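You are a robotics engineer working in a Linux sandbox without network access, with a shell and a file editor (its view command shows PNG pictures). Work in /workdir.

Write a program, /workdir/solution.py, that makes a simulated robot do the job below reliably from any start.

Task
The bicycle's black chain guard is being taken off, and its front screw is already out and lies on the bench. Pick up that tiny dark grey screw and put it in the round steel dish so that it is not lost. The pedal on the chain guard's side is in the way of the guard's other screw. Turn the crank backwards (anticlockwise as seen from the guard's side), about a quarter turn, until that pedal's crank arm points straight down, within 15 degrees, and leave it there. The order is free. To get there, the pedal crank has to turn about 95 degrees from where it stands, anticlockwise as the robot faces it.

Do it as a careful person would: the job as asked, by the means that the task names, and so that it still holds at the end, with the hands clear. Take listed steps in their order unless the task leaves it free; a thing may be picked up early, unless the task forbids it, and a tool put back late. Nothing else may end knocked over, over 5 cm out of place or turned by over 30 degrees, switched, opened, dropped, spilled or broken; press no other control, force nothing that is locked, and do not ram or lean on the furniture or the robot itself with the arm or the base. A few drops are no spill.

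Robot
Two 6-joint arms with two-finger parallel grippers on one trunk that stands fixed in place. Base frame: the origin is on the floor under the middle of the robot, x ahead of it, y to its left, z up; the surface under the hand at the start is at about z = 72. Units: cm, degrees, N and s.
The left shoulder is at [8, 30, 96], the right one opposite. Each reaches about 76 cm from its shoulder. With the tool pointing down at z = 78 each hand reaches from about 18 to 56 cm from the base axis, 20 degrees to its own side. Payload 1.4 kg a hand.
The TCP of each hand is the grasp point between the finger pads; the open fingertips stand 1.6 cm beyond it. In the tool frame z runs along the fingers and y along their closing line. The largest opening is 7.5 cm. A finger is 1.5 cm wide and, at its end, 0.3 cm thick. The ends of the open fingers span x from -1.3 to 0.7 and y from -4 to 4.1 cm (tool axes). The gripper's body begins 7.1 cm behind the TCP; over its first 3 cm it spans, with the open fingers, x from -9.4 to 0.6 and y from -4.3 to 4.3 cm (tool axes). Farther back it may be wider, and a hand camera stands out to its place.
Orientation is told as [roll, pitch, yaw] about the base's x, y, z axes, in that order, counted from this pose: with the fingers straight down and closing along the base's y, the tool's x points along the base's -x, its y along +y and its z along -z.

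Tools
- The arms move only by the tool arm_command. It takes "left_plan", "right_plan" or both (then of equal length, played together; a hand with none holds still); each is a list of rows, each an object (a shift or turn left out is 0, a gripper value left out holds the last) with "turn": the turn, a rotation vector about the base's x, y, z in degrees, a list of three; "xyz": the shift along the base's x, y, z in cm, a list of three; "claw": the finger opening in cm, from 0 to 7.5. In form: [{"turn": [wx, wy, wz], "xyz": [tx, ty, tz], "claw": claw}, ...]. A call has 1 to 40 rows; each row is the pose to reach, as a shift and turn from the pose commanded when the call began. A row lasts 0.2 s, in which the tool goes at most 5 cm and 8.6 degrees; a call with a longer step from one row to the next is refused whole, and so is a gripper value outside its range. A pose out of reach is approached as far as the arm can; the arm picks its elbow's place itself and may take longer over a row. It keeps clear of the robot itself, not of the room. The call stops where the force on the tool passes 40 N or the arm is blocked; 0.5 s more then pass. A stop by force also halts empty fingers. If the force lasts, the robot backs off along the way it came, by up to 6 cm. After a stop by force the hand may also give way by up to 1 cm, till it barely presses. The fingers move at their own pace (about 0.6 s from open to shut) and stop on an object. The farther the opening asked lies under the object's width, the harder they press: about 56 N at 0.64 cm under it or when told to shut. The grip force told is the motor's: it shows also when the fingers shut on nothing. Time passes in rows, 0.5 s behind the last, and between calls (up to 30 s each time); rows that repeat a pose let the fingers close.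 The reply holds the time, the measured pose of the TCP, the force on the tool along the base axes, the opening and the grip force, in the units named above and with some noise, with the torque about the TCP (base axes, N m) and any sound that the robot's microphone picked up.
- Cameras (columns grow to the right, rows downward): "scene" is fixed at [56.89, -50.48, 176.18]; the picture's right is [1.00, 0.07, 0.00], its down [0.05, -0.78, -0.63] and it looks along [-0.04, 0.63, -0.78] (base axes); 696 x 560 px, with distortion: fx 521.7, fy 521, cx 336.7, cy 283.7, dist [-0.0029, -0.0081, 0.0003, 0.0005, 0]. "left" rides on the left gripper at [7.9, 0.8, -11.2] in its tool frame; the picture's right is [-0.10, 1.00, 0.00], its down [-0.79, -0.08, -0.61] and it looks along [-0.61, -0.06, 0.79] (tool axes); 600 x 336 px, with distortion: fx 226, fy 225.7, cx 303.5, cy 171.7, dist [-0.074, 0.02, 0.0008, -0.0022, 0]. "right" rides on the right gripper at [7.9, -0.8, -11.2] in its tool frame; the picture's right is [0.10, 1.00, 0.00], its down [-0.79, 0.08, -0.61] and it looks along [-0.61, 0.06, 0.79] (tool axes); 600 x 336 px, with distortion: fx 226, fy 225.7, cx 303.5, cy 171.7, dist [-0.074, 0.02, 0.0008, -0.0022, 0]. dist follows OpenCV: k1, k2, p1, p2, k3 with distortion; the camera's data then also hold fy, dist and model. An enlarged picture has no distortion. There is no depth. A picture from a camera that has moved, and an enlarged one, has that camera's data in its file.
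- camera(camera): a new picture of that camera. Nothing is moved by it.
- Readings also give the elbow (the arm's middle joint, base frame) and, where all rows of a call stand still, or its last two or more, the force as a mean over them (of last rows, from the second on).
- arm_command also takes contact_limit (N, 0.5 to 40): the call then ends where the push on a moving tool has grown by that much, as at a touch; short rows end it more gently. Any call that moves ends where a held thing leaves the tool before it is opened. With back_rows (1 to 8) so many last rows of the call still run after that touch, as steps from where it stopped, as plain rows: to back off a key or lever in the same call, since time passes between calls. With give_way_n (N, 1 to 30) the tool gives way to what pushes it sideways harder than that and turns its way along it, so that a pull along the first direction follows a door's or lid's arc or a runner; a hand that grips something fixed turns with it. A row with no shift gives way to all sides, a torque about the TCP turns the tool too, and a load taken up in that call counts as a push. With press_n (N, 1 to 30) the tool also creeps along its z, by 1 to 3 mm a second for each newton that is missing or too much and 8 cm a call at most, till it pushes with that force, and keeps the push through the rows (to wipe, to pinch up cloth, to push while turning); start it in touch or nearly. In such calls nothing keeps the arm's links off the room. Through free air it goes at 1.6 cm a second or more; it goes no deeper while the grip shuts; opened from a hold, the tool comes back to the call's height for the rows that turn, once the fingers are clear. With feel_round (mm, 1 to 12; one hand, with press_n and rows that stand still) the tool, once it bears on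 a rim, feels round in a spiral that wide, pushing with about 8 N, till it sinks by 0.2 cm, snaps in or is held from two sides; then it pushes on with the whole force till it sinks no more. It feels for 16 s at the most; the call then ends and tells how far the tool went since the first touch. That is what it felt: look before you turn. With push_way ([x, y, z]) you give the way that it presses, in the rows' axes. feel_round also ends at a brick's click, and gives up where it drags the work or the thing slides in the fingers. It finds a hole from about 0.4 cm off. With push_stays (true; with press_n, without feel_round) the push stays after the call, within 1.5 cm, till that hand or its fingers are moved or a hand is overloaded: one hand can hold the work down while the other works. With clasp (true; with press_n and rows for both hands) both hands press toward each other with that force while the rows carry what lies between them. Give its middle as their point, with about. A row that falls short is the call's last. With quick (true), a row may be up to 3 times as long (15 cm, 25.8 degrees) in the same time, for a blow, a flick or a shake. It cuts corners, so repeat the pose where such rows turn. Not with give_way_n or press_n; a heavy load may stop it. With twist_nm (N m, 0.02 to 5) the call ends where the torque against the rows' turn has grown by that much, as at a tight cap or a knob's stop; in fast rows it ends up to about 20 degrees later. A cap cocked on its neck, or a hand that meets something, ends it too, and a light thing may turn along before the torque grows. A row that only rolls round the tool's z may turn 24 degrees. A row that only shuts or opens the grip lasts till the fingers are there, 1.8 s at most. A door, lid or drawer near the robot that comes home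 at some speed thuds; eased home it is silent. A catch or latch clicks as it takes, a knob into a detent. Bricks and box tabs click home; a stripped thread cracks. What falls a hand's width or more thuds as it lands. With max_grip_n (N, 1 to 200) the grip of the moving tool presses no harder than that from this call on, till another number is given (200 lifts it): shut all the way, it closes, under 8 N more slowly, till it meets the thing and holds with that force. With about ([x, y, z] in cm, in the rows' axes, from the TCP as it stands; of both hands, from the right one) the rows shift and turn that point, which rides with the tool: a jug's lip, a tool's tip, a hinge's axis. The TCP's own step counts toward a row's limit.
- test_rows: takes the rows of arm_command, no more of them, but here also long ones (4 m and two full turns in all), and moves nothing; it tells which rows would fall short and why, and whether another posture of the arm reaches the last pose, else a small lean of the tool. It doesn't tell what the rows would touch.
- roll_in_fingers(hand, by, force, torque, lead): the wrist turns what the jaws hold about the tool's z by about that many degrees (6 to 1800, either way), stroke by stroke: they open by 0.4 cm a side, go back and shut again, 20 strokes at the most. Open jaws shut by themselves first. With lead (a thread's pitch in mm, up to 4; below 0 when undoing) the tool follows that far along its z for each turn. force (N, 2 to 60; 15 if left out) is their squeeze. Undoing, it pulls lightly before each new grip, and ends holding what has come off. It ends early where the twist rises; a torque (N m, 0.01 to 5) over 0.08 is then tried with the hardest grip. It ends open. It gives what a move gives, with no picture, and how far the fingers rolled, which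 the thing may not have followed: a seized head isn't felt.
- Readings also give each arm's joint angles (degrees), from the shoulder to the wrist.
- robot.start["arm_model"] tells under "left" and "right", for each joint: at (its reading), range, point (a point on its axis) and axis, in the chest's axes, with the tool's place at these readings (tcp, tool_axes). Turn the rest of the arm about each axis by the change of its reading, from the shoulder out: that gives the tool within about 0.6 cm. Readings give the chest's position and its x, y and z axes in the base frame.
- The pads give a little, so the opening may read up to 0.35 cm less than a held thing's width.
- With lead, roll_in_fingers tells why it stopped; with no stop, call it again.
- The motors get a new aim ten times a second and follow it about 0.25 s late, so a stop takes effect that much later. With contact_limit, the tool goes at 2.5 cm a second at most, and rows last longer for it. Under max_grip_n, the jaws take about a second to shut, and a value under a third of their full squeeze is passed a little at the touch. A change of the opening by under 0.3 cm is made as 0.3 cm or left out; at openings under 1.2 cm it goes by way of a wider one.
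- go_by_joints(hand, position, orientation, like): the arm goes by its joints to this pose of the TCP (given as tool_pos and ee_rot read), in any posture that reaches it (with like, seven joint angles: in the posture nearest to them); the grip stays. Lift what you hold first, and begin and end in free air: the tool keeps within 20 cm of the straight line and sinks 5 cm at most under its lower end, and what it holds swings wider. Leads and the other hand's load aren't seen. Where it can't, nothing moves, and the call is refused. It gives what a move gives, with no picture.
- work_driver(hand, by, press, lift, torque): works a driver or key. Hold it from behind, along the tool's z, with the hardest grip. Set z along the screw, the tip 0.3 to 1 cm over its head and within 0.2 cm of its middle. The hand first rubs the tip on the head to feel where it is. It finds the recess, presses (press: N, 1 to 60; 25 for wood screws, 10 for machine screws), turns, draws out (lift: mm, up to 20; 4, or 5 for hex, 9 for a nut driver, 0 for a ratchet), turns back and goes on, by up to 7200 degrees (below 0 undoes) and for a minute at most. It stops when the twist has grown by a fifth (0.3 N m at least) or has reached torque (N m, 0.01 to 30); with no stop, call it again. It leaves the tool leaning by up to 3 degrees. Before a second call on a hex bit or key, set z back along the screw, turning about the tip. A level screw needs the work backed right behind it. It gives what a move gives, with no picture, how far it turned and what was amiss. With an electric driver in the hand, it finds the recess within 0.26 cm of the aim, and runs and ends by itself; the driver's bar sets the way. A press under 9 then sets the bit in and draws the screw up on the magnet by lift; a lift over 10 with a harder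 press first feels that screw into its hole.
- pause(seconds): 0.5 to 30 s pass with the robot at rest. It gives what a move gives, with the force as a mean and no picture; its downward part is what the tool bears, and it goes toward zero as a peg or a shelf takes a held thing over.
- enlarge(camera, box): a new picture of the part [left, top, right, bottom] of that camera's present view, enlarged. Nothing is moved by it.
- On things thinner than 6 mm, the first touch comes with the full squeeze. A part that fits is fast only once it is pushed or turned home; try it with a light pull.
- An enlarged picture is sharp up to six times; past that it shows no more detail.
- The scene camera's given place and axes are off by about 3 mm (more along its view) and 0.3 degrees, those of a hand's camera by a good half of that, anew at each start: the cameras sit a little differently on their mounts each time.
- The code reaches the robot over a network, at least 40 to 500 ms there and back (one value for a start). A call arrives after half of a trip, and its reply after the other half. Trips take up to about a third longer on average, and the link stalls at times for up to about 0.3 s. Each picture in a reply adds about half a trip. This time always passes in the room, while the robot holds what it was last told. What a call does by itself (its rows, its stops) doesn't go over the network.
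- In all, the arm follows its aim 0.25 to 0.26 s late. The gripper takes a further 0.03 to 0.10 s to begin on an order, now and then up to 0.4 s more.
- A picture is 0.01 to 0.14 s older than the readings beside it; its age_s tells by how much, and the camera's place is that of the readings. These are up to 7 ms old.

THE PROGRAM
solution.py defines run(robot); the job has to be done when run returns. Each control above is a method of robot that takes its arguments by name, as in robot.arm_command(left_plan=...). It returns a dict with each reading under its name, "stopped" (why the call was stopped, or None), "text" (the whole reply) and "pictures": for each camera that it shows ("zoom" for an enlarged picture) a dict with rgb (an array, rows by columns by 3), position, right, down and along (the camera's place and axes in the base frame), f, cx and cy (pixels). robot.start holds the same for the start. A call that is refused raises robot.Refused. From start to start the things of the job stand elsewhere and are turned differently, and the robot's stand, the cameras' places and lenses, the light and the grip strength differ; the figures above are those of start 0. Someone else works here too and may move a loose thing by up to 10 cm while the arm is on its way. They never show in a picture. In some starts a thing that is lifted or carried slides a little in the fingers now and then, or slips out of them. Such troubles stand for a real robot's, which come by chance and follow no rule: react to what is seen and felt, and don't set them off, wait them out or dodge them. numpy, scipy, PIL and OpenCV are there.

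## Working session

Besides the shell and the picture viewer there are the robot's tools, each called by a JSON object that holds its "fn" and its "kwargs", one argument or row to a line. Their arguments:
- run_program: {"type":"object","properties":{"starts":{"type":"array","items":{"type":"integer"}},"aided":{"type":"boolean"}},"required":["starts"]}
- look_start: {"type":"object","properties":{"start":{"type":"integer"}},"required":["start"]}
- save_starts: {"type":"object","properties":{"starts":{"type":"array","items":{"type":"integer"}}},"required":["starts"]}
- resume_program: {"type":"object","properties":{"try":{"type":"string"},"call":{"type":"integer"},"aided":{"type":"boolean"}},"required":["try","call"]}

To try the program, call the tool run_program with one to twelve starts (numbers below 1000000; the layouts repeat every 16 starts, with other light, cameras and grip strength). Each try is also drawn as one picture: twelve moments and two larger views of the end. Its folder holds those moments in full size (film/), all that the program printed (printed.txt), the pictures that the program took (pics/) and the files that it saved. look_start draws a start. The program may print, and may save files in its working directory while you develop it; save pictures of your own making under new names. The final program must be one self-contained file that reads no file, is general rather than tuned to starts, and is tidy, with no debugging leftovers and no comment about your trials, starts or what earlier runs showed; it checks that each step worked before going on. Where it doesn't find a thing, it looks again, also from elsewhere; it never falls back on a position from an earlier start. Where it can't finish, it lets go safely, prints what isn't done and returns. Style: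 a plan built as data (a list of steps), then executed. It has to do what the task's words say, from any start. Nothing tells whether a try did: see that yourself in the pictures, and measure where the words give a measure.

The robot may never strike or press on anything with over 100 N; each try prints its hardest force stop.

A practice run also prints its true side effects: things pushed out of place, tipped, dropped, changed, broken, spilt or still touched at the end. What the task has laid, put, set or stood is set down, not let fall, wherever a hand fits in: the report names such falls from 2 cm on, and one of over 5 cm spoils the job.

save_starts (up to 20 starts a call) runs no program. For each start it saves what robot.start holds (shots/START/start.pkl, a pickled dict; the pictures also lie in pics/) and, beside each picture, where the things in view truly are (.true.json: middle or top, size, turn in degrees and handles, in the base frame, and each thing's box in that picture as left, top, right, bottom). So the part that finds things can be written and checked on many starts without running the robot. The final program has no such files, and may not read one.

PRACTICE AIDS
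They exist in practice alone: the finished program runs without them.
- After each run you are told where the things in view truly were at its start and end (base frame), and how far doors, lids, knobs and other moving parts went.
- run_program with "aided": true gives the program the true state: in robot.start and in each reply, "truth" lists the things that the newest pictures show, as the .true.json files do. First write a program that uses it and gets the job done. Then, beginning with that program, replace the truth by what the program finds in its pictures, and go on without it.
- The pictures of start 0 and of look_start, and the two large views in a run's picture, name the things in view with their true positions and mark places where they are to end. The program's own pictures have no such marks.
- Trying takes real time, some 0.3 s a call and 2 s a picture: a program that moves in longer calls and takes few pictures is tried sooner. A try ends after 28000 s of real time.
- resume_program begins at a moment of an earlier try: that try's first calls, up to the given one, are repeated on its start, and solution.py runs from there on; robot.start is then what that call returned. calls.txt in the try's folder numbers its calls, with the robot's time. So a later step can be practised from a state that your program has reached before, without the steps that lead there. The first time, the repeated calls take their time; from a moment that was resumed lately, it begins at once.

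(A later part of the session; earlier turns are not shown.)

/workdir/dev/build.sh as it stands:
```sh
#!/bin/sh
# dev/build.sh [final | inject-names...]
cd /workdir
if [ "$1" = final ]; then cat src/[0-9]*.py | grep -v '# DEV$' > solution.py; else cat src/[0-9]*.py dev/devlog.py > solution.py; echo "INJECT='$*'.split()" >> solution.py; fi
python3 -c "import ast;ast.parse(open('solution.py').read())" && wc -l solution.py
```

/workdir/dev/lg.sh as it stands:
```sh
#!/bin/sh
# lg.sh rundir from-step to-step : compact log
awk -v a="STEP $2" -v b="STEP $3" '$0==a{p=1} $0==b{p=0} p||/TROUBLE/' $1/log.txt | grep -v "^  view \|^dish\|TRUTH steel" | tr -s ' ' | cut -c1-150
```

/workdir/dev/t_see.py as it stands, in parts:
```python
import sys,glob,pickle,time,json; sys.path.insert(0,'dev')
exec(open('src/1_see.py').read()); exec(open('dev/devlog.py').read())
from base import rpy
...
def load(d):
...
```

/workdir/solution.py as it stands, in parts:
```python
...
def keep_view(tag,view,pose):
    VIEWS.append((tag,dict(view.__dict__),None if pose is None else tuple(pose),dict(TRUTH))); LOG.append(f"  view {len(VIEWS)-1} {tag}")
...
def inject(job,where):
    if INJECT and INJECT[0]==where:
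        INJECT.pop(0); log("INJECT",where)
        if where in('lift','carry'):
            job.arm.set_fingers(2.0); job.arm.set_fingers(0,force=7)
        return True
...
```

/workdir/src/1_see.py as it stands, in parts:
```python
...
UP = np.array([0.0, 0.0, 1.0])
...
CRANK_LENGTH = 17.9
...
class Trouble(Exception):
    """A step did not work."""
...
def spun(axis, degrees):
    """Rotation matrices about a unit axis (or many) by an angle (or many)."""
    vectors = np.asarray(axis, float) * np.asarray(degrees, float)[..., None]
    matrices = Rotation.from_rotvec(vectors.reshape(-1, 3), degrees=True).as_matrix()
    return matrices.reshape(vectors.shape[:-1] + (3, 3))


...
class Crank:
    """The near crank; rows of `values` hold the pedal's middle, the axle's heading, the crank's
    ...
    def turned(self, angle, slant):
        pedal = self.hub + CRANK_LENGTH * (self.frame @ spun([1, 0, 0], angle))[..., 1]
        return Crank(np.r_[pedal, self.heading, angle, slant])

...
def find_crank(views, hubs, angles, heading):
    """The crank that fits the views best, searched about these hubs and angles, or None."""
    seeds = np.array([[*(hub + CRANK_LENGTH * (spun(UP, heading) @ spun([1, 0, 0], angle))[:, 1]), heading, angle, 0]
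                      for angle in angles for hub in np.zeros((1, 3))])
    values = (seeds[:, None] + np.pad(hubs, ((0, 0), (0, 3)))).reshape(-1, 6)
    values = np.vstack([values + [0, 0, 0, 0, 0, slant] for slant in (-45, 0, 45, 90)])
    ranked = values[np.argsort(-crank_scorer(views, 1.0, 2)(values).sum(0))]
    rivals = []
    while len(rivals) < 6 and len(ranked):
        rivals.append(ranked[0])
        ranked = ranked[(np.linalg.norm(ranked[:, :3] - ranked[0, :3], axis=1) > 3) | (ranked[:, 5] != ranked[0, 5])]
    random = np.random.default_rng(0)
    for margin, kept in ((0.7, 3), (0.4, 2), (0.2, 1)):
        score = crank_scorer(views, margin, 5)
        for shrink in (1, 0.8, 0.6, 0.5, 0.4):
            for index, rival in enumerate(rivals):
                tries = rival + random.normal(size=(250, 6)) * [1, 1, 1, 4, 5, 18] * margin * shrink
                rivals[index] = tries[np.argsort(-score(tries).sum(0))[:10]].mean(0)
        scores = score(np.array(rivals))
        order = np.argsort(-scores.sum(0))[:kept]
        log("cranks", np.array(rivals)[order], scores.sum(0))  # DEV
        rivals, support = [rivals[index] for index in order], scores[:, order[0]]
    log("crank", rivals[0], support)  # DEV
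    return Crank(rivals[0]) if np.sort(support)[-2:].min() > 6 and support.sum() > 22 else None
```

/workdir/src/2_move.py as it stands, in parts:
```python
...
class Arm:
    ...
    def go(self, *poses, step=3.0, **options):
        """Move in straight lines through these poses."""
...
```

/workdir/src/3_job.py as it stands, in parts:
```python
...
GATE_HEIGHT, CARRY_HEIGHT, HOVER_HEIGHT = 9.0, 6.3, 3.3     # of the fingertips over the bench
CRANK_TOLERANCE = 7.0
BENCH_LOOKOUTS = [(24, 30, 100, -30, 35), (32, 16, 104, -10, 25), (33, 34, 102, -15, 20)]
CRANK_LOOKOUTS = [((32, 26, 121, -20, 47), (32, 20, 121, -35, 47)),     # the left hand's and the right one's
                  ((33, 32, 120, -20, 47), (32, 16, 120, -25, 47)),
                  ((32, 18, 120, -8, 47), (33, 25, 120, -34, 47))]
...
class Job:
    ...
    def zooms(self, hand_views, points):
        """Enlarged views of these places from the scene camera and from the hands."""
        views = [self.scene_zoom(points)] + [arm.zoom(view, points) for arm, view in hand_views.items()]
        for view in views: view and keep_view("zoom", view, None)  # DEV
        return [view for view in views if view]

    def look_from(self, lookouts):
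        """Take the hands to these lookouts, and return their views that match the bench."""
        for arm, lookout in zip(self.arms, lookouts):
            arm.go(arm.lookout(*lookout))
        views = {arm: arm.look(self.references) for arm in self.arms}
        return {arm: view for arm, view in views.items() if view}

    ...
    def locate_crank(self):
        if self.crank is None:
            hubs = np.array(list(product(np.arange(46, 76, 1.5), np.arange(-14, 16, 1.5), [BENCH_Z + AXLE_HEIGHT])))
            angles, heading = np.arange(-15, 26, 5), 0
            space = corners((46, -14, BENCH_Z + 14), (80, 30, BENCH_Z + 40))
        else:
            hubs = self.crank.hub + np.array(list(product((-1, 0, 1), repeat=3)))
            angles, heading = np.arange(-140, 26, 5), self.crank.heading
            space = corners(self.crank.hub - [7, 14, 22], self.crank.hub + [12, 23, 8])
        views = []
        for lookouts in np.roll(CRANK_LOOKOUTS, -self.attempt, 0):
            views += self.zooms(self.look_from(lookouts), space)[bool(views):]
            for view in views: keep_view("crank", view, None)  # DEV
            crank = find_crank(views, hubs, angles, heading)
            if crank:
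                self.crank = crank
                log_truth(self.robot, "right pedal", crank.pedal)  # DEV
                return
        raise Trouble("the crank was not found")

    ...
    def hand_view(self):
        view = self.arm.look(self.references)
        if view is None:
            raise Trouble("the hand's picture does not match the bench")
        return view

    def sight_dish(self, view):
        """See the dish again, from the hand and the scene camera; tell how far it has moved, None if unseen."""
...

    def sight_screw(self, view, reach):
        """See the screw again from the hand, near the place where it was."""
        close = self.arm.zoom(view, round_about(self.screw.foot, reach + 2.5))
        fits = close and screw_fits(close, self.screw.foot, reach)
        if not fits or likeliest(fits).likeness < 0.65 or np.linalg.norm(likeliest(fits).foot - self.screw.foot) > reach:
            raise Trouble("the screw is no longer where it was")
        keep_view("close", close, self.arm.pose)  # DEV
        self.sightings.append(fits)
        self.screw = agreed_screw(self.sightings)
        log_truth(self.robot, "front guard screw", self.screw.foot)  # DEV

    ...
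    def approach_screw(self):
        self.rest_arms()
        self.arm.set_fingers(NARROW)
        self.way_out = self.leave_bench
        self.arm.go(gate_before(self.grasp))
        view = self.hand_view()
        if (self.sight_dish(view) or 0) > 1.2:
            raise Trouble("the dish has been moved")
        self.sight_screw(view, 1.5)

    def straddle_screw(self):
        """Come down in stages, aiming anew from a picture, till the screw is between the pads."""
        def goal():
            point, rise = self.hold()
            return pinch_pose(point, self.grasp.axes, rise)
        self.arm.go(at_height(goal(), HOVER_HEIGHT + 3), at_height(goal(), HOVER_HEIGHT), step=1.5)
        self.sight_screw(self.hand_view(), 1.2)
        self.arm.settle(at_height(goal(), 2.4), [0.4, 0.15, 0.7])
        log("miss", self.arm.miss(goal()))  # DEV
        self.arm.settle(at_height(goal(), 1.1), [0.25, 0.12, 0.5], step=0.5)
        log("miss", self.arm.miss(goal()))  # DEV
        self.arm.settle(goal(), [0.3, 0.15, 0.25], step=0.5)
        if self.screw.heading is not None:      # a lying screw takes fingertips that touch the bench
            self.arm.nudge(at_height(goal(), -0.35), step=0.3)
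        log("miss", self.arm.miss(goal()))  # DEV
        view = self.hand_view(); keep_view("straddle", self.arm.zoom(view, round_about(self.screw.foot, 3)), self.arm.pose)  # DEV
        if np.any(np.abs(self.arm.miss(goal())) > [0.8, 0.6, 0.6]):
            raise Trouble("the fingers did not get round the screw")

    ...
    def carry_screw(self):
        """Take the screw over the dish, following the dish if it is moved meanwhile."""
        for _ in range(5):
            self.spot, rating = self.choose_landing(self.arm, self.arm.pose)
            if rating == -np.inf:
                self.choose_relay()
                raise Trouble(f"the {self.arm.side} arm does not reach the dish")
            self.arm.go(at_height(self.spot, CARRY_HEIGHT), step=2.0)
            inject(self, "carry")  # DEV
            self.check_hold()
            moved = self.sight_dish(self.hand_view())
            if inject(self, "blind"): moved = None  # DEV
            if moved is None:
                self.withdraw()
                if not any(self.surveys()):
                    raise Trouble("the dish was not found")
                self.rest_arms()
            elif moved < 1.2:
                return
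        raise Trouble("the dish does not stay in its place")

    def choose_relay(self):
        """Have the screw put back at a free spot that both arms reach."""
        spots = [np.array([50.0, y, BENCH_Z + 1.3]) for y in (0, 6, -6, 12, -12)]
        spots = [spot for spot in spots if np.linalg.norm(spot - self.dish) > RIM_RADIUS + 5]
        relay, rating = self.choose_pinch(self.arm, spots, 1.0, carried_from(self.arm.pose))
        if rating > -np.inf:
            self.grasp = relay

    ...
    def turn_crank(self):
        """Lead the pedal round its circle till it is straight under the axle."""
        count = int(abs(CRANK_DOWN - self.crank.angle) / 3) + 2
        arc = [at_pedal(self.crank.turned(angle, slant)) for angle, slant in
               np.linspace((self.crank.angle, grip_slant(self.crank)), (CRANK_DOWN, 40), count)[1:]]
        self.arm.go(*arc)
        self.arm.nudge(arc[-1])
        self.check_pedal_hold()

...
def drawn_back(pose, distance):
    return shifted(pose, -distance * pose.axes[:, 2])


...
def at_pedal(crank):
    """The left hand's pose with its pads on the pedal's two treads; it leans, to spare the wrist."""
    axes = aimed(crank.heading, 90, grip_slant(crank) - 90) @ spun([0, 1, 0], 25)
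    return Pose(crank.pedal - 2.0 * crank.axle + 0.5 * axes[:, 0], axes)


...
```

```bash
cd /workdir; python3 dev/sum.py runs/013_start*; dev/lg.sh runs/013_start36 straddle_screw carry_screw | grep -v "^fit\|^look\|^cranks\|^ l " | tail -32; for s in 32 33 34 36; do grep "TRUTH front" runs/013_start$s/log.txt | tr -s ' ' | tail -3; done
```

```text
013_start32 crank 5,36,14,20,22 | sure [0.85 0.08 0.07] | D[.48 .75] [.35 .53] | agreed 5 standing 4.45 lying 3.60 45 | n5 miss [0.15 0. 0.1 ] toe 0.10  | !!TROUBLE the fingers do not hold the screw
     | w 0.00 | crank 5,36,14,14,23 | sure [0.76 0.02] | D[.69 .78] [.45 .53] | agreed 5 standing 3.59 lying 4.40 180 | n5 miss [ 0.16 0.07 -0.07] toe 0.08  | w 0.93 | right swing -8.00 tilt 30.00 rating 1.89 bend 44.33 room 4.17 | D[.7 .64] [.29 .52] | D[.84 .83 .71 .76 .69 .81] [.57 .55 .46 .55 .54 .55] | right swing 0.00 tilt 30.00 rating 1.97 bend 43.72 room 4.17 | D[.73 .53] [.32 .53] | down n3 toe 1.86 | chk 0.88 | !!TROUBLE the screw is not seen in the dish
     | crank 5,37,15,19,23 | sure [0.52] | crank 5,36,14,20,23 | crank -89,39,25,31,31
013_start33 crank 4,31,18,18,23 | sure [0.91 0.11 0.03] | D[.54 .86] [.34 .65] | agreed 5 standing 4.54 lying 3.50 30 | n4 miss [-0.04 -0.01 -0.06] toe 0.26  | !!TROUBLE the fingers do not hold the screw
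     | w 0.00 | crank 4,35,14,18,21 | sure [0.92 0.05 0.02] | D[.62 .85] [.33 .65] | agreed 5 standing 3.54 lying 4.63 210 | n5 miss [ 0.14 -0.05 -0.04] toe 0.05  | w 0.38 | right swing -16.00 tilt 40.00 rating 1.84 bend 58.79 room 2.27 | D[.76 .73] [.33 .63] | D[.87 .86 .79 .81 .68 .82] [.63 .64 .48 .55 .49 .60] | right swing -24.00 tilt 40.00 rating 1.88 bend 55.21 room 2.55 | D[.75 .73] [.30 .63] | down n3 toe 2.06 | chk 0.92 | !!TROUBLE the screw is not seen in the dish
     | crank 4,32,16,16,21 | sure [0.45 0.09 0.00] | crank 4,32,17,19,23 | crank -88,41,21,34,28
013_start34 crank 5,37,15,19,19 | sure [0.90 0.04] | D[.62 .6 ] [.40 .49] | agreed 5 standing 4.52 lying 3.46 30 | n4 miss [-0.08 -0.04 -0.1 ] toe 0.31  | !!TROUBLE the fingers do not hold the screw
     | w 0.00 | crank 5,36,15,13,20 | sure [0.87 0.05 0.00] | D[.47 .61] [.35 .49] | agreed 5 standing 3.38 lying 4.52 225 | n5 miss [ 0.02 -0.02 -0.2 ] toe 0.23  | w 0.92 | right swing 0.00 tilt 47.50 rating 1.76 bend 43.28 room 2.93 | D[.73 .34] [.27 .42] | D[.64 .47 .72 .75 .62 .71] [.52 .34 .47 .53 .48 .63] | right swing 0.00 tilt 50.00 rating 1.77 bend 45.13 room 2.34 | D[.7 .33] [.28 .43] | down n3 toe 1.84 | chk 0.91 | !!TROUBLE the screw is not seen in the dish
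     | crank 4,39,16,17,15 | sure [0.53 0.00] | crank 4,37,15,19,19 | crank -87,39,24,34,32
013_start36 crank 5,37,19,21,22 | sure [0.94 0.06 0.08] | D[.09 .75] [.41 .54] | !!TROUBLE the dish has been moved
     | crank 5,38,21,14,19 | sure [0.96 0.12 0.07] | D[.8 .72] [.48 .54] | agreed 5 standing 4.65 lying 3.84 330 | n4 miss [ 0.01 0.08 -0.18] toe 0.38  | !!TROUBLE the fingers do not hold the screw
     | w 0.00 | crank 4,42,22,22,15 | sure [0.83 0.06 0.00] | D[.53 .73] [.30 .55] | agreed 5 standing 3.65 lying 4.41 345 | n10 miss [ 0.04 -0.02 -0.29] toe 0.31  | w 0.87 | left swing 0.00 tilt 25.00 rating 1.97 bend 49.22 room 4.16 | D[.75 .63] [.31 .59] | D[.87 .84 .75 .8 .72 .77] [.59 .59 .45 .51 .52 .49] | left swing 0.00 tilt 25.00 rating 1.99 bend 46.64 room 4.16 | D[.71 .6 ] [.27 .60] | down n3 toe 1.97 | chk 0.81 | !!TROUBLE the screw is not seen in the dish
     | crank 4,37,20,20,16 | sure [0.55 0.06 0.06] | crank 4,38,20,21,16 | crank -90,40,25,33,31
INJECT lift
TROUBLE the fingers do not hold the screw
STEP get_clear
STEP map_bench
 r 155 [ 24.13 -30.12 100.04] toe 26.39 lag [-0.13 0.12 -0.04] F [1 1 2] w 2.45 
 r 160 [ 32.86 -33.88 101.89] toe 28.18 lag [ 0.14 -0.12 0.11] F [-2 1 -2] w 2.45 
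STEP locate_crank
 r 168 [ 32.98 -25.27 119.97] toe 46.44 lag [0.02 0.27 0.03] F [0 1 1] w 2.45 
crank [ 54.84 18.37 107.24 -1.22 4.04 41.88] [22.44 21.62 14.66]
TRUTH right pedal error [0.04 0.37 0.14] true [54.80 18.00 107.10] 
STEP locate_screw
 r 179 [ 32.92 -33.81 102.34] toe 28.63 lag [ 0.08 -0.19 -0.34] F [2 2 2] w 2.45 
specks [[53.59 3.25 72. ] [65.81 -2.6 72. ] [39.35 -4.77 72. ] [ 52.37 -18.78 72. ] [ 38.73 -13.26 72. ]] [0.83 0.06 0.00]
agreed 3 standing 1.87 lying 2.64 345 spread [0.18 0.07 0.2 ]
TRUTH front guard screw error [-0.15 0.31 -0.4 ] true [53.80 2.90 72.40] 78
STEP plan_pick
pinch left [53.91 3.13 72.47] swing 16.00 tilt 25.00 rating 1.96 bend 46.27 room 5.24
pinch left [44.6 -9.4 74.75] swing 0.00 tilt 25.00 rating 1.94 bend 46.96 room 4.16
pinch right [53.91 3.13 72.47] swing -48.00 tilt 42.50 rating 1.76 bend 45.83 room 2.59
pinch right [44.6 -9.4 74.75] swing 8.00 tilt 22.50 rating 1.96 bend 91.13 room 4.16
STEP approach_screw
 r 197 [ 24.22 -30.12 100.26] toe 26.61 lag [-0.22 0.12 -0.26] F [1 0 2] w 2.45 
agreed 4 standing 2.76 lying 3.53 345 spread [0.15 0.04 0.23 0.11]
TRUTH front guard screw error [-0.34 0.58 -0.4 ] true [53.80 2.90 72.40] 78
STEP straddle_screw
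agreed 5 standing 3.65 lying 4.41 345 spread [0.15 0.02 0.25 0.08 0.13]
TRUTH front guard screw error [-0.42 0.55 -0.4 ] true [53.80 2.90 72.40] 78
miss [-0.06 0.1 -2.4 ]
miss [-0.03 -0.05 -1.12]
miss [ 0.04 -0.02 -0.29]
STEP lift_screw
TROUBLE the screw is not seen in the dish
TRUTH front guard screw error [-0.41 1.01 -0.4 ] true [51.40 2.70 72.40] 78
TRUTH front guard screw error [-0.49 1.01 -0.4 ] true [51.40 2.70 72.40] 78
TRUTH front guard screw error [-0.58 1. -0.45] true [62.50 -12.20 73.80] 78
TRUTH front guard screw error [-0.16 0.37 -0.4 ] true [60.30 -8.40 72.40] 78
TRUTH front guard screw error [-0.22 0.32 -0.4 ] true [60.30 -8.40 72.40] 78
TRUTH front guard screw error [ 0.03 0.51 -0.45] true [64.20 -21.30 73.80] 78
TRUTH front guard screw error [-1.17 0.28 -0.4 ] true [63.20 -7.50 72.40] 78
TRUTH front guard screw error [-1.24 0.2 -0.4 ] true [63.20 -7.50 72.40] 78
TRUTH front guard screw error [-2.38 0.07 -0.45] true [71.00 -21.20 73.80] 78
TRUTH front guard screw error [-0.34 0.58 -0.4 ] true [53.80 2.90 72.40] 78
TRUTH front guard screw error [-0.42 0.55 -0.4 ] true [53.80 2.90 72.40] 78
TRUTH front guard screw error [-0.31 0.73 -0.45] true [44.40 -9.10 73.80] 78
```

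```bash
cd /workdir; cat dev/vv.py; for s in 32 33 34 36; do python3 dev/vv.py runs/013_start$s 4 330 straddle check; cp pics/a.png pics/b$s.png; done; python3 -c "
import cv2,numpy as np
ims=[cv2.imread(f'pics/b{s}.png') for s in (32,33,34,36)]
w=max(i.shape[1] for i in ims)
cv2.imwrite('pics/a.png',np.vstack([np.pad(i,((0,0),(0,w-i.shape[1]),(0,0))) for i in ims]))"
```

```text
import sys,pickle,cv2,numpy as np
# vv.py rundir cols width items... (v12 = view, k3 = kept, tag name)
d=sys.argv[1]; cols=int(sys.argv[2]); w=int(sys.argv[3]); V,K=pickle.load(open(d+'/views.pkl','rb')); ims=[]
for a in sys.argv[4:]:
    if a[0]=='k' and a[1:].isdigit(): ims.append((a,K[int(a[1:])]))
    elif a[0]=='v' and a[1:].isdigit(): ims.append((a+' '+V[int(a[1:])][0],V[int(a[1:])][1]['rgb']))
    else: ims+=[(f'v{i} {v[0]}',v[1]['rgb']) for i,v in enumerate(V) if v[0]==a]
h=int(w*0.58); out=np.zeros((h*((len(ims)+cols-1)//cols),w*cols,3),np.uint8)
for i,(t,im) in enumerate(ims):
    s=min(w/im.shape[1],h/im.shape[0]); im=cv2.resize(im,None,fx=s,fy=s,interpolation=cv2.INTER_AREA)[:h,:w].copy()
    cv2.putText(im,t,(2,12),0,0.45,(255,0,0),1); y,x=i//cols*h,i%cols*w; out[y:y+im.shape[0],x:x+im.shape[1]]=im
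cv2.imwrite('pics/a.png',out[...,::-1])
```

View /workdir/pics/a.png

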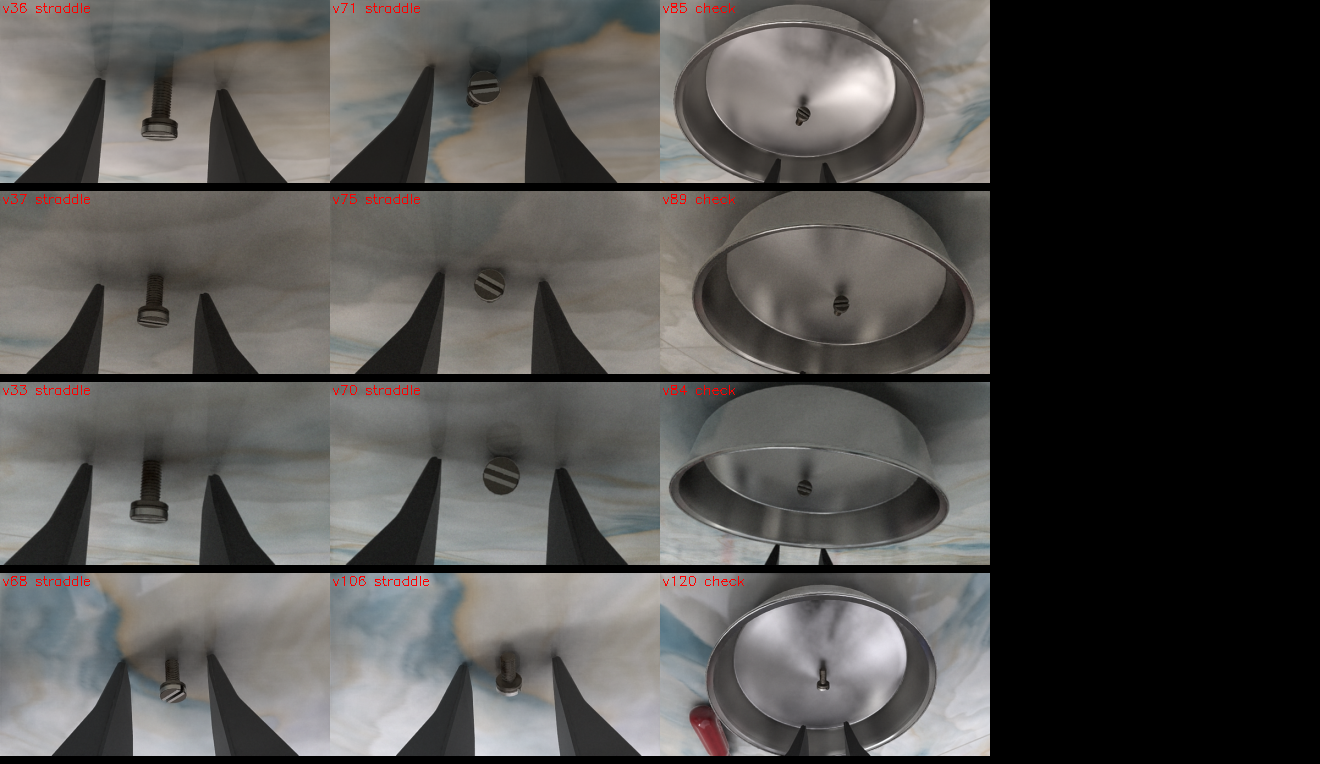

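```bash
cd /workdir; cat > dev/ed.py <<'E'
def sub(path,old,new):
    s=open(path).read(); assert s.count(old)==1,(path,old,s.count(old)); open(path,'w').write(s.replace(old,new))
def between(path,a,b,new):
    s=open(path).read(); i=s.index(a); j=s.index(b,i); open(path,'w').write(s[:i]+new+s[j:])
S,M,J='src/1_see.py','src/2_move.py','src/3_job.py'
E
python3 - <<'E'
exec(open('dev/ed.py').read())
between(S,'''    seeds = np.array([[*(hub''','''    ranked = values''','''    arms = CRANK_LENGTH * (spun(UP, heading) @ spun([1, 0, 0], angles))[..., 1]
    values = np.array([[*(hub + arm), heading, angle, slant]
                       for hub in hubs for arm, angle in zip(arms, angles) for slant in (-45, 0, 45, 90)])
''')
between(J,'''        views = []
        for lookouts in np.roll(CRANK''','''            for view in views: keep_view("crank"''','''        for lookouts in np.roll(CRANK_LOOKOUTS, -self.attempt, 0):
            views = self.zooms(self.look_from(lookouts), space)
''')
sub(J,'''            crank = find_crank(views, hubs, angles, heading)
''','''            crank = len(views) > 1 and find_crank(views, hubs, angles, heading)
''')
sub(J,'for y in (0, 6, -6, 12, -12)]','for y in (0, 7, -7, 14, -14)]')
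sub(J,'CRANK_TOLERANCE = 7.0','CRANK_TOLERANCE = 9.0')
sub(J,'''    def sight_screw(self, view, reach):
        """See the screw again from the hand, near the place where it was."""
''','''    def sight_screw(self, reach):
        """See the screw again from the hand, near the place where it was, with the dish still in its place."""
        view = self.hand_view()
        if (self.sight_dish(view) or 0) > DISH_PLAY:
            raise Trouble("the dish has been moved")
''')
sub(J,'''        view = self.hand_view()
        if (self.sight_dish(view) or 0) > 1.2:
            raise Trouble("the dish has been moved")
        self.sight_screw(view, 1.5)
''','''        self.sight_screw(1.5)
''')
sub(J,'self.sight_screw(self.hand_view(), 1.2)','self.sight_screw(1.2)')
sub(J,'elif moved < 1.2:','elif moved < DISH_PLAY:')
sub(J,'CRANK_TOLERANCE = 9.0\n','CRANK_TOLERANCE = 9.0\nDISH_PLAY = 1.2                                             # sightings this close are of an unmoved dish\n')
sub(J,'''            if rating == -np.inf:
                self.choose_relay()''','''            if inject(self, "relay"): rating = -np.inf  # DEV
            if rating == -np.inf:
                self.choose_relay()''')
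sub(J,'''        self.arm.go(*arc)
''','''        if inject(self, "half"): arc = arc[:len(arc) * 2 // 3]  # DEV
        self.arm.go(*arc)
''')
E
dev/build.sh relay half; cat > dev/t_pedal.py <<'E'
import pickle
exec(open('solution.py').read())
import sys
sys.path.insert(0,'dev'); import base
r=pickle.load(open('shots/0/start.pkl','rb'))
for x in (51.8,54.8,64.8,68):
  for y in (-8,-4.9,5.1,8):
    c=Crank([x,y+17.85,107.1,0,4.3,38]); out=[]
    for p in (drawn_back(at_pedal(c),15),at_pedal(c),at_pedal(c.turned(-90,40)),drawn_back(at_pedal(c.turned(-90,40)),12)):
        q,e=base.ik(r['arm_model']['left'],p.place,p.axes); out.append(f"el {q[2]:4.0f} j4 {q[3]:4.0f} e {e:.1f}")
    print(x,y,' | '.join(out))
E
python3 dev/t_pedal.py
```

```text
1121 solution.py
51.8 -8 el  136 j4    7 e 0.0 | el  121 j4  -14 e 0.0 | el  113 j4  -46 e 0.0 | el  139 j4  -50 e 0.0
51.8 -4.9 el  136 j4    9 e 0.0 | el  123 j4  -14 e 0.0 | el  119 j4  -50 e 0.0 | el  145 j4  -53 e 0.0
51.8 5.1 el  134 j4   13 e 0.0 | el  125 j4  -13 e 0.0 | el  134 j4  -59 e 0.0 | el  160 j4  -60 e 0.0
51.8 8 el  132 j4   14 e 0.0 | el  125 j4  -12 e 0.0 | el  138 j4  -61 e 0.0 | el  164 j4  -61 e 0.0
54.8 -8 el  133 j4    3 e 0.0 | el  115 j4  -14 e 0.0 | el  106 j4  -43 e 0.0 | el  134 j4  -49 e 0.0
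54.8 -4.9 el  134 j4    4 e 0.0 | el  117 j4  -14 e 0.0 | el  112 j4  -47 e 0.0 | el  140 j4  -52 e 0.0
54.8 5.1 el  132 j4    8 e 0.0 | el  119 j4  -13 e 0.0 | el  127 j4  -55 e 0.0 | el  155 j4  -59 e 0.0
54.8 8 el  130 j4    9 e 0.0 | el  119 j4  -12 e 0.0 | el  131 j4  -57 e 0.0 | el  158 j4  -60 e 0.0
64.8 -8 el  118 j4   -5 e 0.0 | el   89 j4   -9 e 0.0 | el   79 j4  -30 e 0.0 | el  115 j4  -42 e 0.0
64.8 -4.9 el  119 j4   -4 e 0.0 | el   92 j4   -9 e 0.0 | el   85 j4  -33 e 0.0 | el  120 j4  -45 e 0.0
64.8 5.1 el  117 j4   -2 e 0.0 | el   94 j4   -9 e 0.0 | el  101 j4  -42 e 0.0 | el  133 j4  -51 e 0.0
64.8 8 el  116 j4   -0 e 0.0 | el   93 j4   -8 e 0.0 | el  104 j4  -43 e 0.0 | el  135 j4  -52 e 0.0
68 -8 el  112 j4   -5 e 0.0 | el   79 j4   -5 e 0.0 | el   67 j4  -24 e 0.0 | el  107 j4  -39 e 0.0
68 -4.9 el  113 j4   -5 e 0.0 | el   81 j4   -6 e 0.0 | el   74 j4  -28 e 0.0 | el  113 j4  -42 e 0.0
68 5.1 el  111 j4   -2 e 0.0 | el   84 j4   -6 e 0.0 | el   91 j4  -37 e 0.0 | el  125 j4  -48 e 0.0
68 8 el  109 j4   -1 e 0.0 | el   83 j4   -5 e 0.0 | el   94 j4  -38 e 0.0 | el  127 j4  -49 e 0.0
```

{"fn": "run_program", "kwargs": {
  "starts": [37,38,39],
  "aided": true
}}

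```text
start 37: the program ran to its end; ended at 320 s after 208 calls; force stops 0; side effects: none; picture: runs/014_start37/film.png
truly, at the start (base frame, cm): front guard screw middle [55.5, 3.3, 72.7], turned -138.0 degrees; steel parts dish middle [49.5, -16.0, 74.1], turned -63.0 degrees; pedal crank middle [68.4, -4.9, 105.8], turned to 44.0 degrees (shut 0.0, open 360.0); flat screwdriver middle [43.4, -37.9, 73.1], turned -60.0 degrees; right pedal middle [54.8, 13.0, 107.1], turned to -0.0 degrees (shut 0.0, open 360.0); brown rag middle [67.2, 31.2, 73.5], its own corners [[72.3, 33.5, 72.1], [69.8, 41.2, 72.0], [65.0, 32.9, 72.1], [73.1, 26.1, 72.1]], 25% lying open; bicycle stand middle [69.9, 43.4, 88.6], turned to -0.0 degrees (shut 0.0, open 72.0); rear sprocket middle [65.2, 45.2, 111.2], turned to 105.5 degrees (shut 0.0, open 360.0); rear brake stirrup middle [69.5, 9.6, 105.3], slid to -0.0 (shut 0.0, open 0.4); lower bell crank middle [67.2, -11.2, 110.0], turned to -0.0 degrees (shut -1.0, open 5.0); rear wheel middle [69.9, 45.1, 111.2], turned to 0.0 degrees (shut 0.0, open 360.0); chain guard middle [64.5, 9.0, 111.3], turned -90.0 degrees; pliers handle middle [78.7, 18.6, 72.9], turned to -0.0 degrees (shut -13.0, open 22.0)
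truly, at the end (base frame, cm): front guard screw middle [49.1, -16.1, 73.8], turned -77.0 degrees; steel parts dish middle [49.5, -16.0, 74.1], turned -63.0 degrees; pedal crank middle [68.4, -4.9, 105.8], turned to -48.4 degrees (shut 0.0, open 360.0); flat screwdriver middle [43.4, -37.9, 73.1], turned -60.0 degrees; right pedal middle [54.7, -4.2, 88.0], turned to 91.0 degrees (shut 0.0, open 360.0); rear guard bracket middle [63.6, 19.2, 111.0], turned to -0.0 degrees (shut 0.0, open 0.0); rear guard screw middle [63.3, 18.4, 112.7], turned -90.0 degrees; stand catch middle [61.8, 48.6, 109.1], turned to -0.0 degrees (shut 0.0, open 90.0); rear sprocket middle [65.2, 45.2, 111.2], turned to -116.2 degrees (shut 0.0, open 360.0)
truly, parts that move: pedal crank turns from 0 (shut) to 360 (open) degrees: 44 at the start, -48.4 to 44 on the way, -48.4 at the end; right pedal turns from 0 (shut) to 360 (open) degrees: -0 at the start, -0.1 to 91 on the way, 91 at the end; bicycle stand turns from 0 (shut) to 72 (open) degrees: -0 at the start, -0 to -0 on the way, -0 at the end; rear sprocket turns from 0 (shut) to 360 (open) degrees: 105.5 at the start, -116.2 to 105.5 on the way, -116.2 at the end; rear brake stirrup slides from 0 (shut) to 4 (open) mm: -0 at the start, -0 to -0 on the way, -0 at the end; lower bell crank turns from -1 (shut) to 5 (open) degrees: -0 at the start, -0 to -0 on the way, -0 at the end; rear wheel turns from 0 (shut) to 360 (open) degrees: 0 at the start, 0 to 0.3 on the way, 0.3 at the end; pliers handle turns from -13 (shut) to 22 (open) degrees: -0 at the start, -0 to -0 on the way, -0 at the end
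Trying to put the screw in the dish: the right arm does not reach the dish.
Trying to turn the crank straight down: the crank is 32 degrees off straight down.
The screw is in the dish and the crank points down.

start 38: the program ran to its end; ended at 289 s after 191 calls; force stops 0; side effects: none; picture: runs/014_start38/film.png
truly, at the start (base frame, cm): front guard screw middle [46.3, -12.4, 72.7], turned -149.0 degrees; steel parts dish middle [44.0, -32.4, 74.1], turned 19.0 degrees; pedal crank middle [68.4, 0.1, 105.8], turned to 44.0 degrees (shut 0.0, open 360.0); flat screwdriver middle [43.4, -55.2, 73.1], turned -60.0 degrees; right pedal middle [54.8, 18.0, 107.1], turned to -0.0 degrees (shut 0.0, open 360.0); brown rag middle [67.2, 36.2, 73.5], its own corners [[72.3, 38.5, 72.1], [69.8, 46.2, 72.0], [65.0, 37.9, 72.1], [73.1, 31.1, 72.1]], 25% lying open; rear guard bracket middle [63.6, 24.2, 111.0], turned to -0.0 degrees (shut 0.0, open 0.0); bicycle stand middle [69.9, 48.4, 88.6], turned to -0.0 degrees (shut 0.0, open 72.0); stand catch middle [61.8, 53.6, 109.1], turned to -0.0 degrees (shut 0.0, open 90.0); rear sprocket middle [65.2, 50.2, 111.2], turned to 105.5 degrees (shut 0.0, open 360.0); chain guard middle [64.5, 14.0, 111.3], turned -90.0 degrees; pliers handle middle [78.7, 23.6, 72.9], turned to -0.0 degrees (shut -13.0, open 22.0); rear wheel middle [69.9, 50.1, 111.2], turned to 0.0 degrees (shut 0.0, open 360.0); front wheel middle [65.3, -61.6, 106.2], turned to 0.9 degrees (shut 0.0, open 360.0)
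truly, at the end (base frame, cm): front guard screw middle [44.0, -32.3, 74.1], turned -176.0 degrees; steel parts dish middle [44.0, -32.4, 74.1], turned 19.0 degrees; pedal crank middle [68.4, 0.1, 105.8], turned to -47.5 degrees (shut 0.0, open 360.0); flat screwdriver middle [43.4, -55.2, 73.1], turned -60.0 degrees; rear guard bracket middle [63.6, 24.2, 111.0], turned to -0.0 degrees (shut 0.0, open 0.0); rear guard screw middle [63.3, 23.4, 112.7], turned -90.0 degrees; right pedal middle [54.7, 1.0, 88.0], turned to 91.1 degrees (shut 0.0, open 360.0); stand catch middle [61.8, 53.6, 109.1], turned to -0.0 degrees (shut 0.0, open 90.0)
truly, parts that move: pedal crank turns from 0 (shut) to 360 (open) degrees: 44 at the start, -47.5 to 44 on the way, -47.5 at the end; right pedal turns from 0 (shut) to 360 (open) degrees: -0 at the start, -0 to 91.1 on the way, 91.1 at the end; rear guard bracket turns from 0 (shut) to 0 (open) degrees: -0 at the start, -0 to -0 on the way, -0 at the end; bicycle stand turns from 0 (shut) to 72 (open) degrees: -0 at the start, -0 to -0 on the way, -0 at the end; stand catch turns from 0 (shut) to 90 (open) degrees: -0 at the start, -0 to -0 on the way, -0 at the end; rear sprocket turns from 0 (shut) to 360 (open) degrees: 105.5 at the start, -114 to 105.5 on the way, -114 at the end; pliers handle turns from -13 (shut) to 22 (open) degrees: -0 at the start, -0 to -0 on the way, -0 at the end; rear wheel turns from 0 (shut) to 360 (open) degrees: 0 at the start, 0 to 0.1 on the way, 0.1 at the end
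Trying to put the screw in the dish: the right arm does not reach the dish.
Trying to turn the crank straight down: the crank is 31 degrees off straight down.
The screw is in the dish and the crank points down.

start 39: the program ran to its end; ended at 375 s after 200 calls; force stops 0; side effects: none; picture: runs/014_start39/film.png
truly, at the start (base frame, cm): front guard screw middle [60.5, 5.7, 72.7], turned -131.0 degrees; steel parts dish middle [49.7, -17.1, 74.1], turned -54.0 degrees; pedal crank middle [73.4, 0.1, 105.8], turned to 44.0 degrees (shut 0.0, open 360.0); flat screwdriver middle [48.4, -38.6, 73.1], turned -60.0 degrees; right pedal middle [59.8, 18.0, 107.1], turned to -0.0 degrees (shut 0.0, open 360.0); brown rag middle [72.2, 36.2, 73.5], its own corners [[77.3, 38.5, 72.1], [74.8, 46.2, 72.0], [70.0, 37.9, 72.1], [78.1, 31.1, 72.1]], 25% lying open; bicycle stand middle [74.9, 48.4, 88.6], turned to -0.0 degrees (shut 0.0, open 72.0); rear brake stirrup middle [74.5, 14.6, 105.3], slid to -0.0 (shut 0.0, open 0.4); chain guard middle [69.5, 14.0, 111.3], turned -90.0 degrees; rear sprocket middle [70.2, 50.2, 111.2], turned to 105.5 degrees (shut 0.0, open 360.0)
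truly, at the end (base frame, cm): front guard screw middle [49.3, -17.5, 73.8], turned -141.0 degrees; steel parts dish middle [49.7, -17.1, 74.1], turned -54.0 degrees; pedal crank middle [73.4, 0.1, 105.8], turned to -47.0 degrees (shut 0.0, open 360.0); flat screwdriver middle [48.4, -38.6, 73.1], turned -60.0 degrees
truly, parts that move: pedal crank turns from 0 (shut) to 360 (open) degrees: 44 at the start, -47.1 to 44 on the way, -47 at the end; right pedal turns from 0 (shut) to 360 (open) degrees: -0 at the start, -0.3 to 90.1 on the way, 90 at the end; bicycle stand turns from 0 (shut) to 72 (open) degrees: -0 at the start, -0 to -0 on the way, -0 at the end; rear brake stirrup slides from 0 (shut) to 4 (open) mm: -0 at the start, -0 to -0 on the way, -0 at the end; rear sprocket turns from 0 (shut) to 360 (open) degrees: 105.5 at the start, -112.9 to 105.5 on the way, -112.9 at the end; front guard bracket turns from 0 (shut) to 0 (open) degrees: -0 at the start, -0 to -0 on the way, -0 at the end; long brake rod slides from -1 (shut) to 5 (open) mm: -0 at the start, -0 to -0 on the way, -0 at the end; lower bell crank turns from -1 (shut) to 5 (open) degrees: -0 at the start, -0 to -0 on the way, -0 at the end
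Trying to put the screw in the dish: the left arm does not reach the dish.
Trying to turn the crank straight down: the crank is 32 degrees off straight down.
The screw is in the dish and the crank points down.
```

```bash
cd /workdir; python3 dev/sum.py runs/014_start* | cut -c1-330; dev/build.sh; cp -r src dev/src_v2
```

```text
014_start37 crank 5,37,18,17,24 | sure [0.91 0.11 0.19] | D[.14 .86] [.32 .59] | agreed 5 standing 4.54 lying 3.46 30 | n10 miss [-0.1 -0.01 -0.2 ] toe 0.40  | w 0.90 | right swing -8.00 tilt 22.50 rating 1.98 bend 83.10 room 4.16 | right swing 0.00 tilt 20.00 rating 2.00 bend 46.99 room 5.39 | !!TROUBLE the right arm does not r
     | crank 5,38,21,16,20 | sure [0.77 0.06] | D[.47 .87] [.39 .56] | agreed 5 standing 3.96 lying 4.31 30 | n10 miss [ 0.01 -0.01 -0.32] toe 0.34  | w 0.90 | right swing 0.00 tilt 20.00 rating 1.95 bend 80.27 room 4.15 | D[.71 .59] [.33 .44] | down n4 toe 1.76 | chk 0.87 | crank 6,36,20,15,23 | !!SHORT left hand out of reach, 
     | crank -58,37,14,35,24 | !!TROUBLE the crank is 32 degrees off straight down
     | crank -58,36,15,31,28 | crank -88,35,24,32,30
014_start38 crank 5,39,7,21,24 | sure [0.58 0.02 0.06] | D[.41 .9 ] [.34 .56] | agreed 4 standing 3.64 lying 2.99 30 | n4 miss [0.08 0.06 0.08] toe 0.12  | w 0.91 | right swing 0.00 tilt 22.50 rating 1.97 bend 109.88 room 4.16 | right swing 0.00 tilt 20.00 rating 2.00 bend 48.86 room 8.34 | !!TROUBLE the right arm does not reach
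     | crank 3,36,13,15,17 | sure [0.88] | D[. .91] [.31 .56] | agreed 5 standing 4.39 lying 3.87 45 | n4 miss [ 0.14 -0.03 0.17] toe 0.03  | w 0.91 | right swing 0.00 tilt 20.00 rating 1.95 bend 107.29 room 4.15 | D[.74 .73] [.32 .54] | down n4 toe 1.68 | chk 0.82 | crank 5,40,7,21,23 | !!SHORT left hand out of reach, approache
     | crank -59,38,7,37,25 | !!TROUBLE the crank is 31 degrees off straight down
     | crank -59,38,17,35,23 | crank -87,37,25,33,27
014_start39 crank 5,36,21,20,22 | sure [0.92 0.07 0.02] | D[.41 .82] [.29 .59] | agreed 5 standing 4.57 lying 3.49 330 | n4 miss [0.19 0.01 0.11] toe 0.09  | w 0.93 | left swing 0.00 tilt 45.00 rating 1.82 bend 45.63 room 3.19 | left swing 0.00 tilt 20.00 rating 2.00 bend 48.45 room 6.10 | !!TROUBLE the left arm does not reach t
     | crank 5,35,22,14,23 | sure [0.86 0.02 0.01] | D[.64 .81] [.48 .62] | agreed 5 standing 3.87 lying 4.35 315 | n5 miss [0.1 0.05 0.02] toe -0.00 | w 0.86 | left swing 0.00 tilt 45.00 rating 1.80 bend 45.40 room 3.19 | D[.65 .69] [.28 .54] | down n4 toe 1.64 | chk 0.84 | crank 5,36,21,20,22 | !!SHORT left hand out of reach, 
     | crank -58,37,14,36,26 | !!TROUBLE the crank is 32 degrees off straight down
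     | crank -58,38,15,37,26 | crank -87,37,23,35,32
1121 solution.py
```

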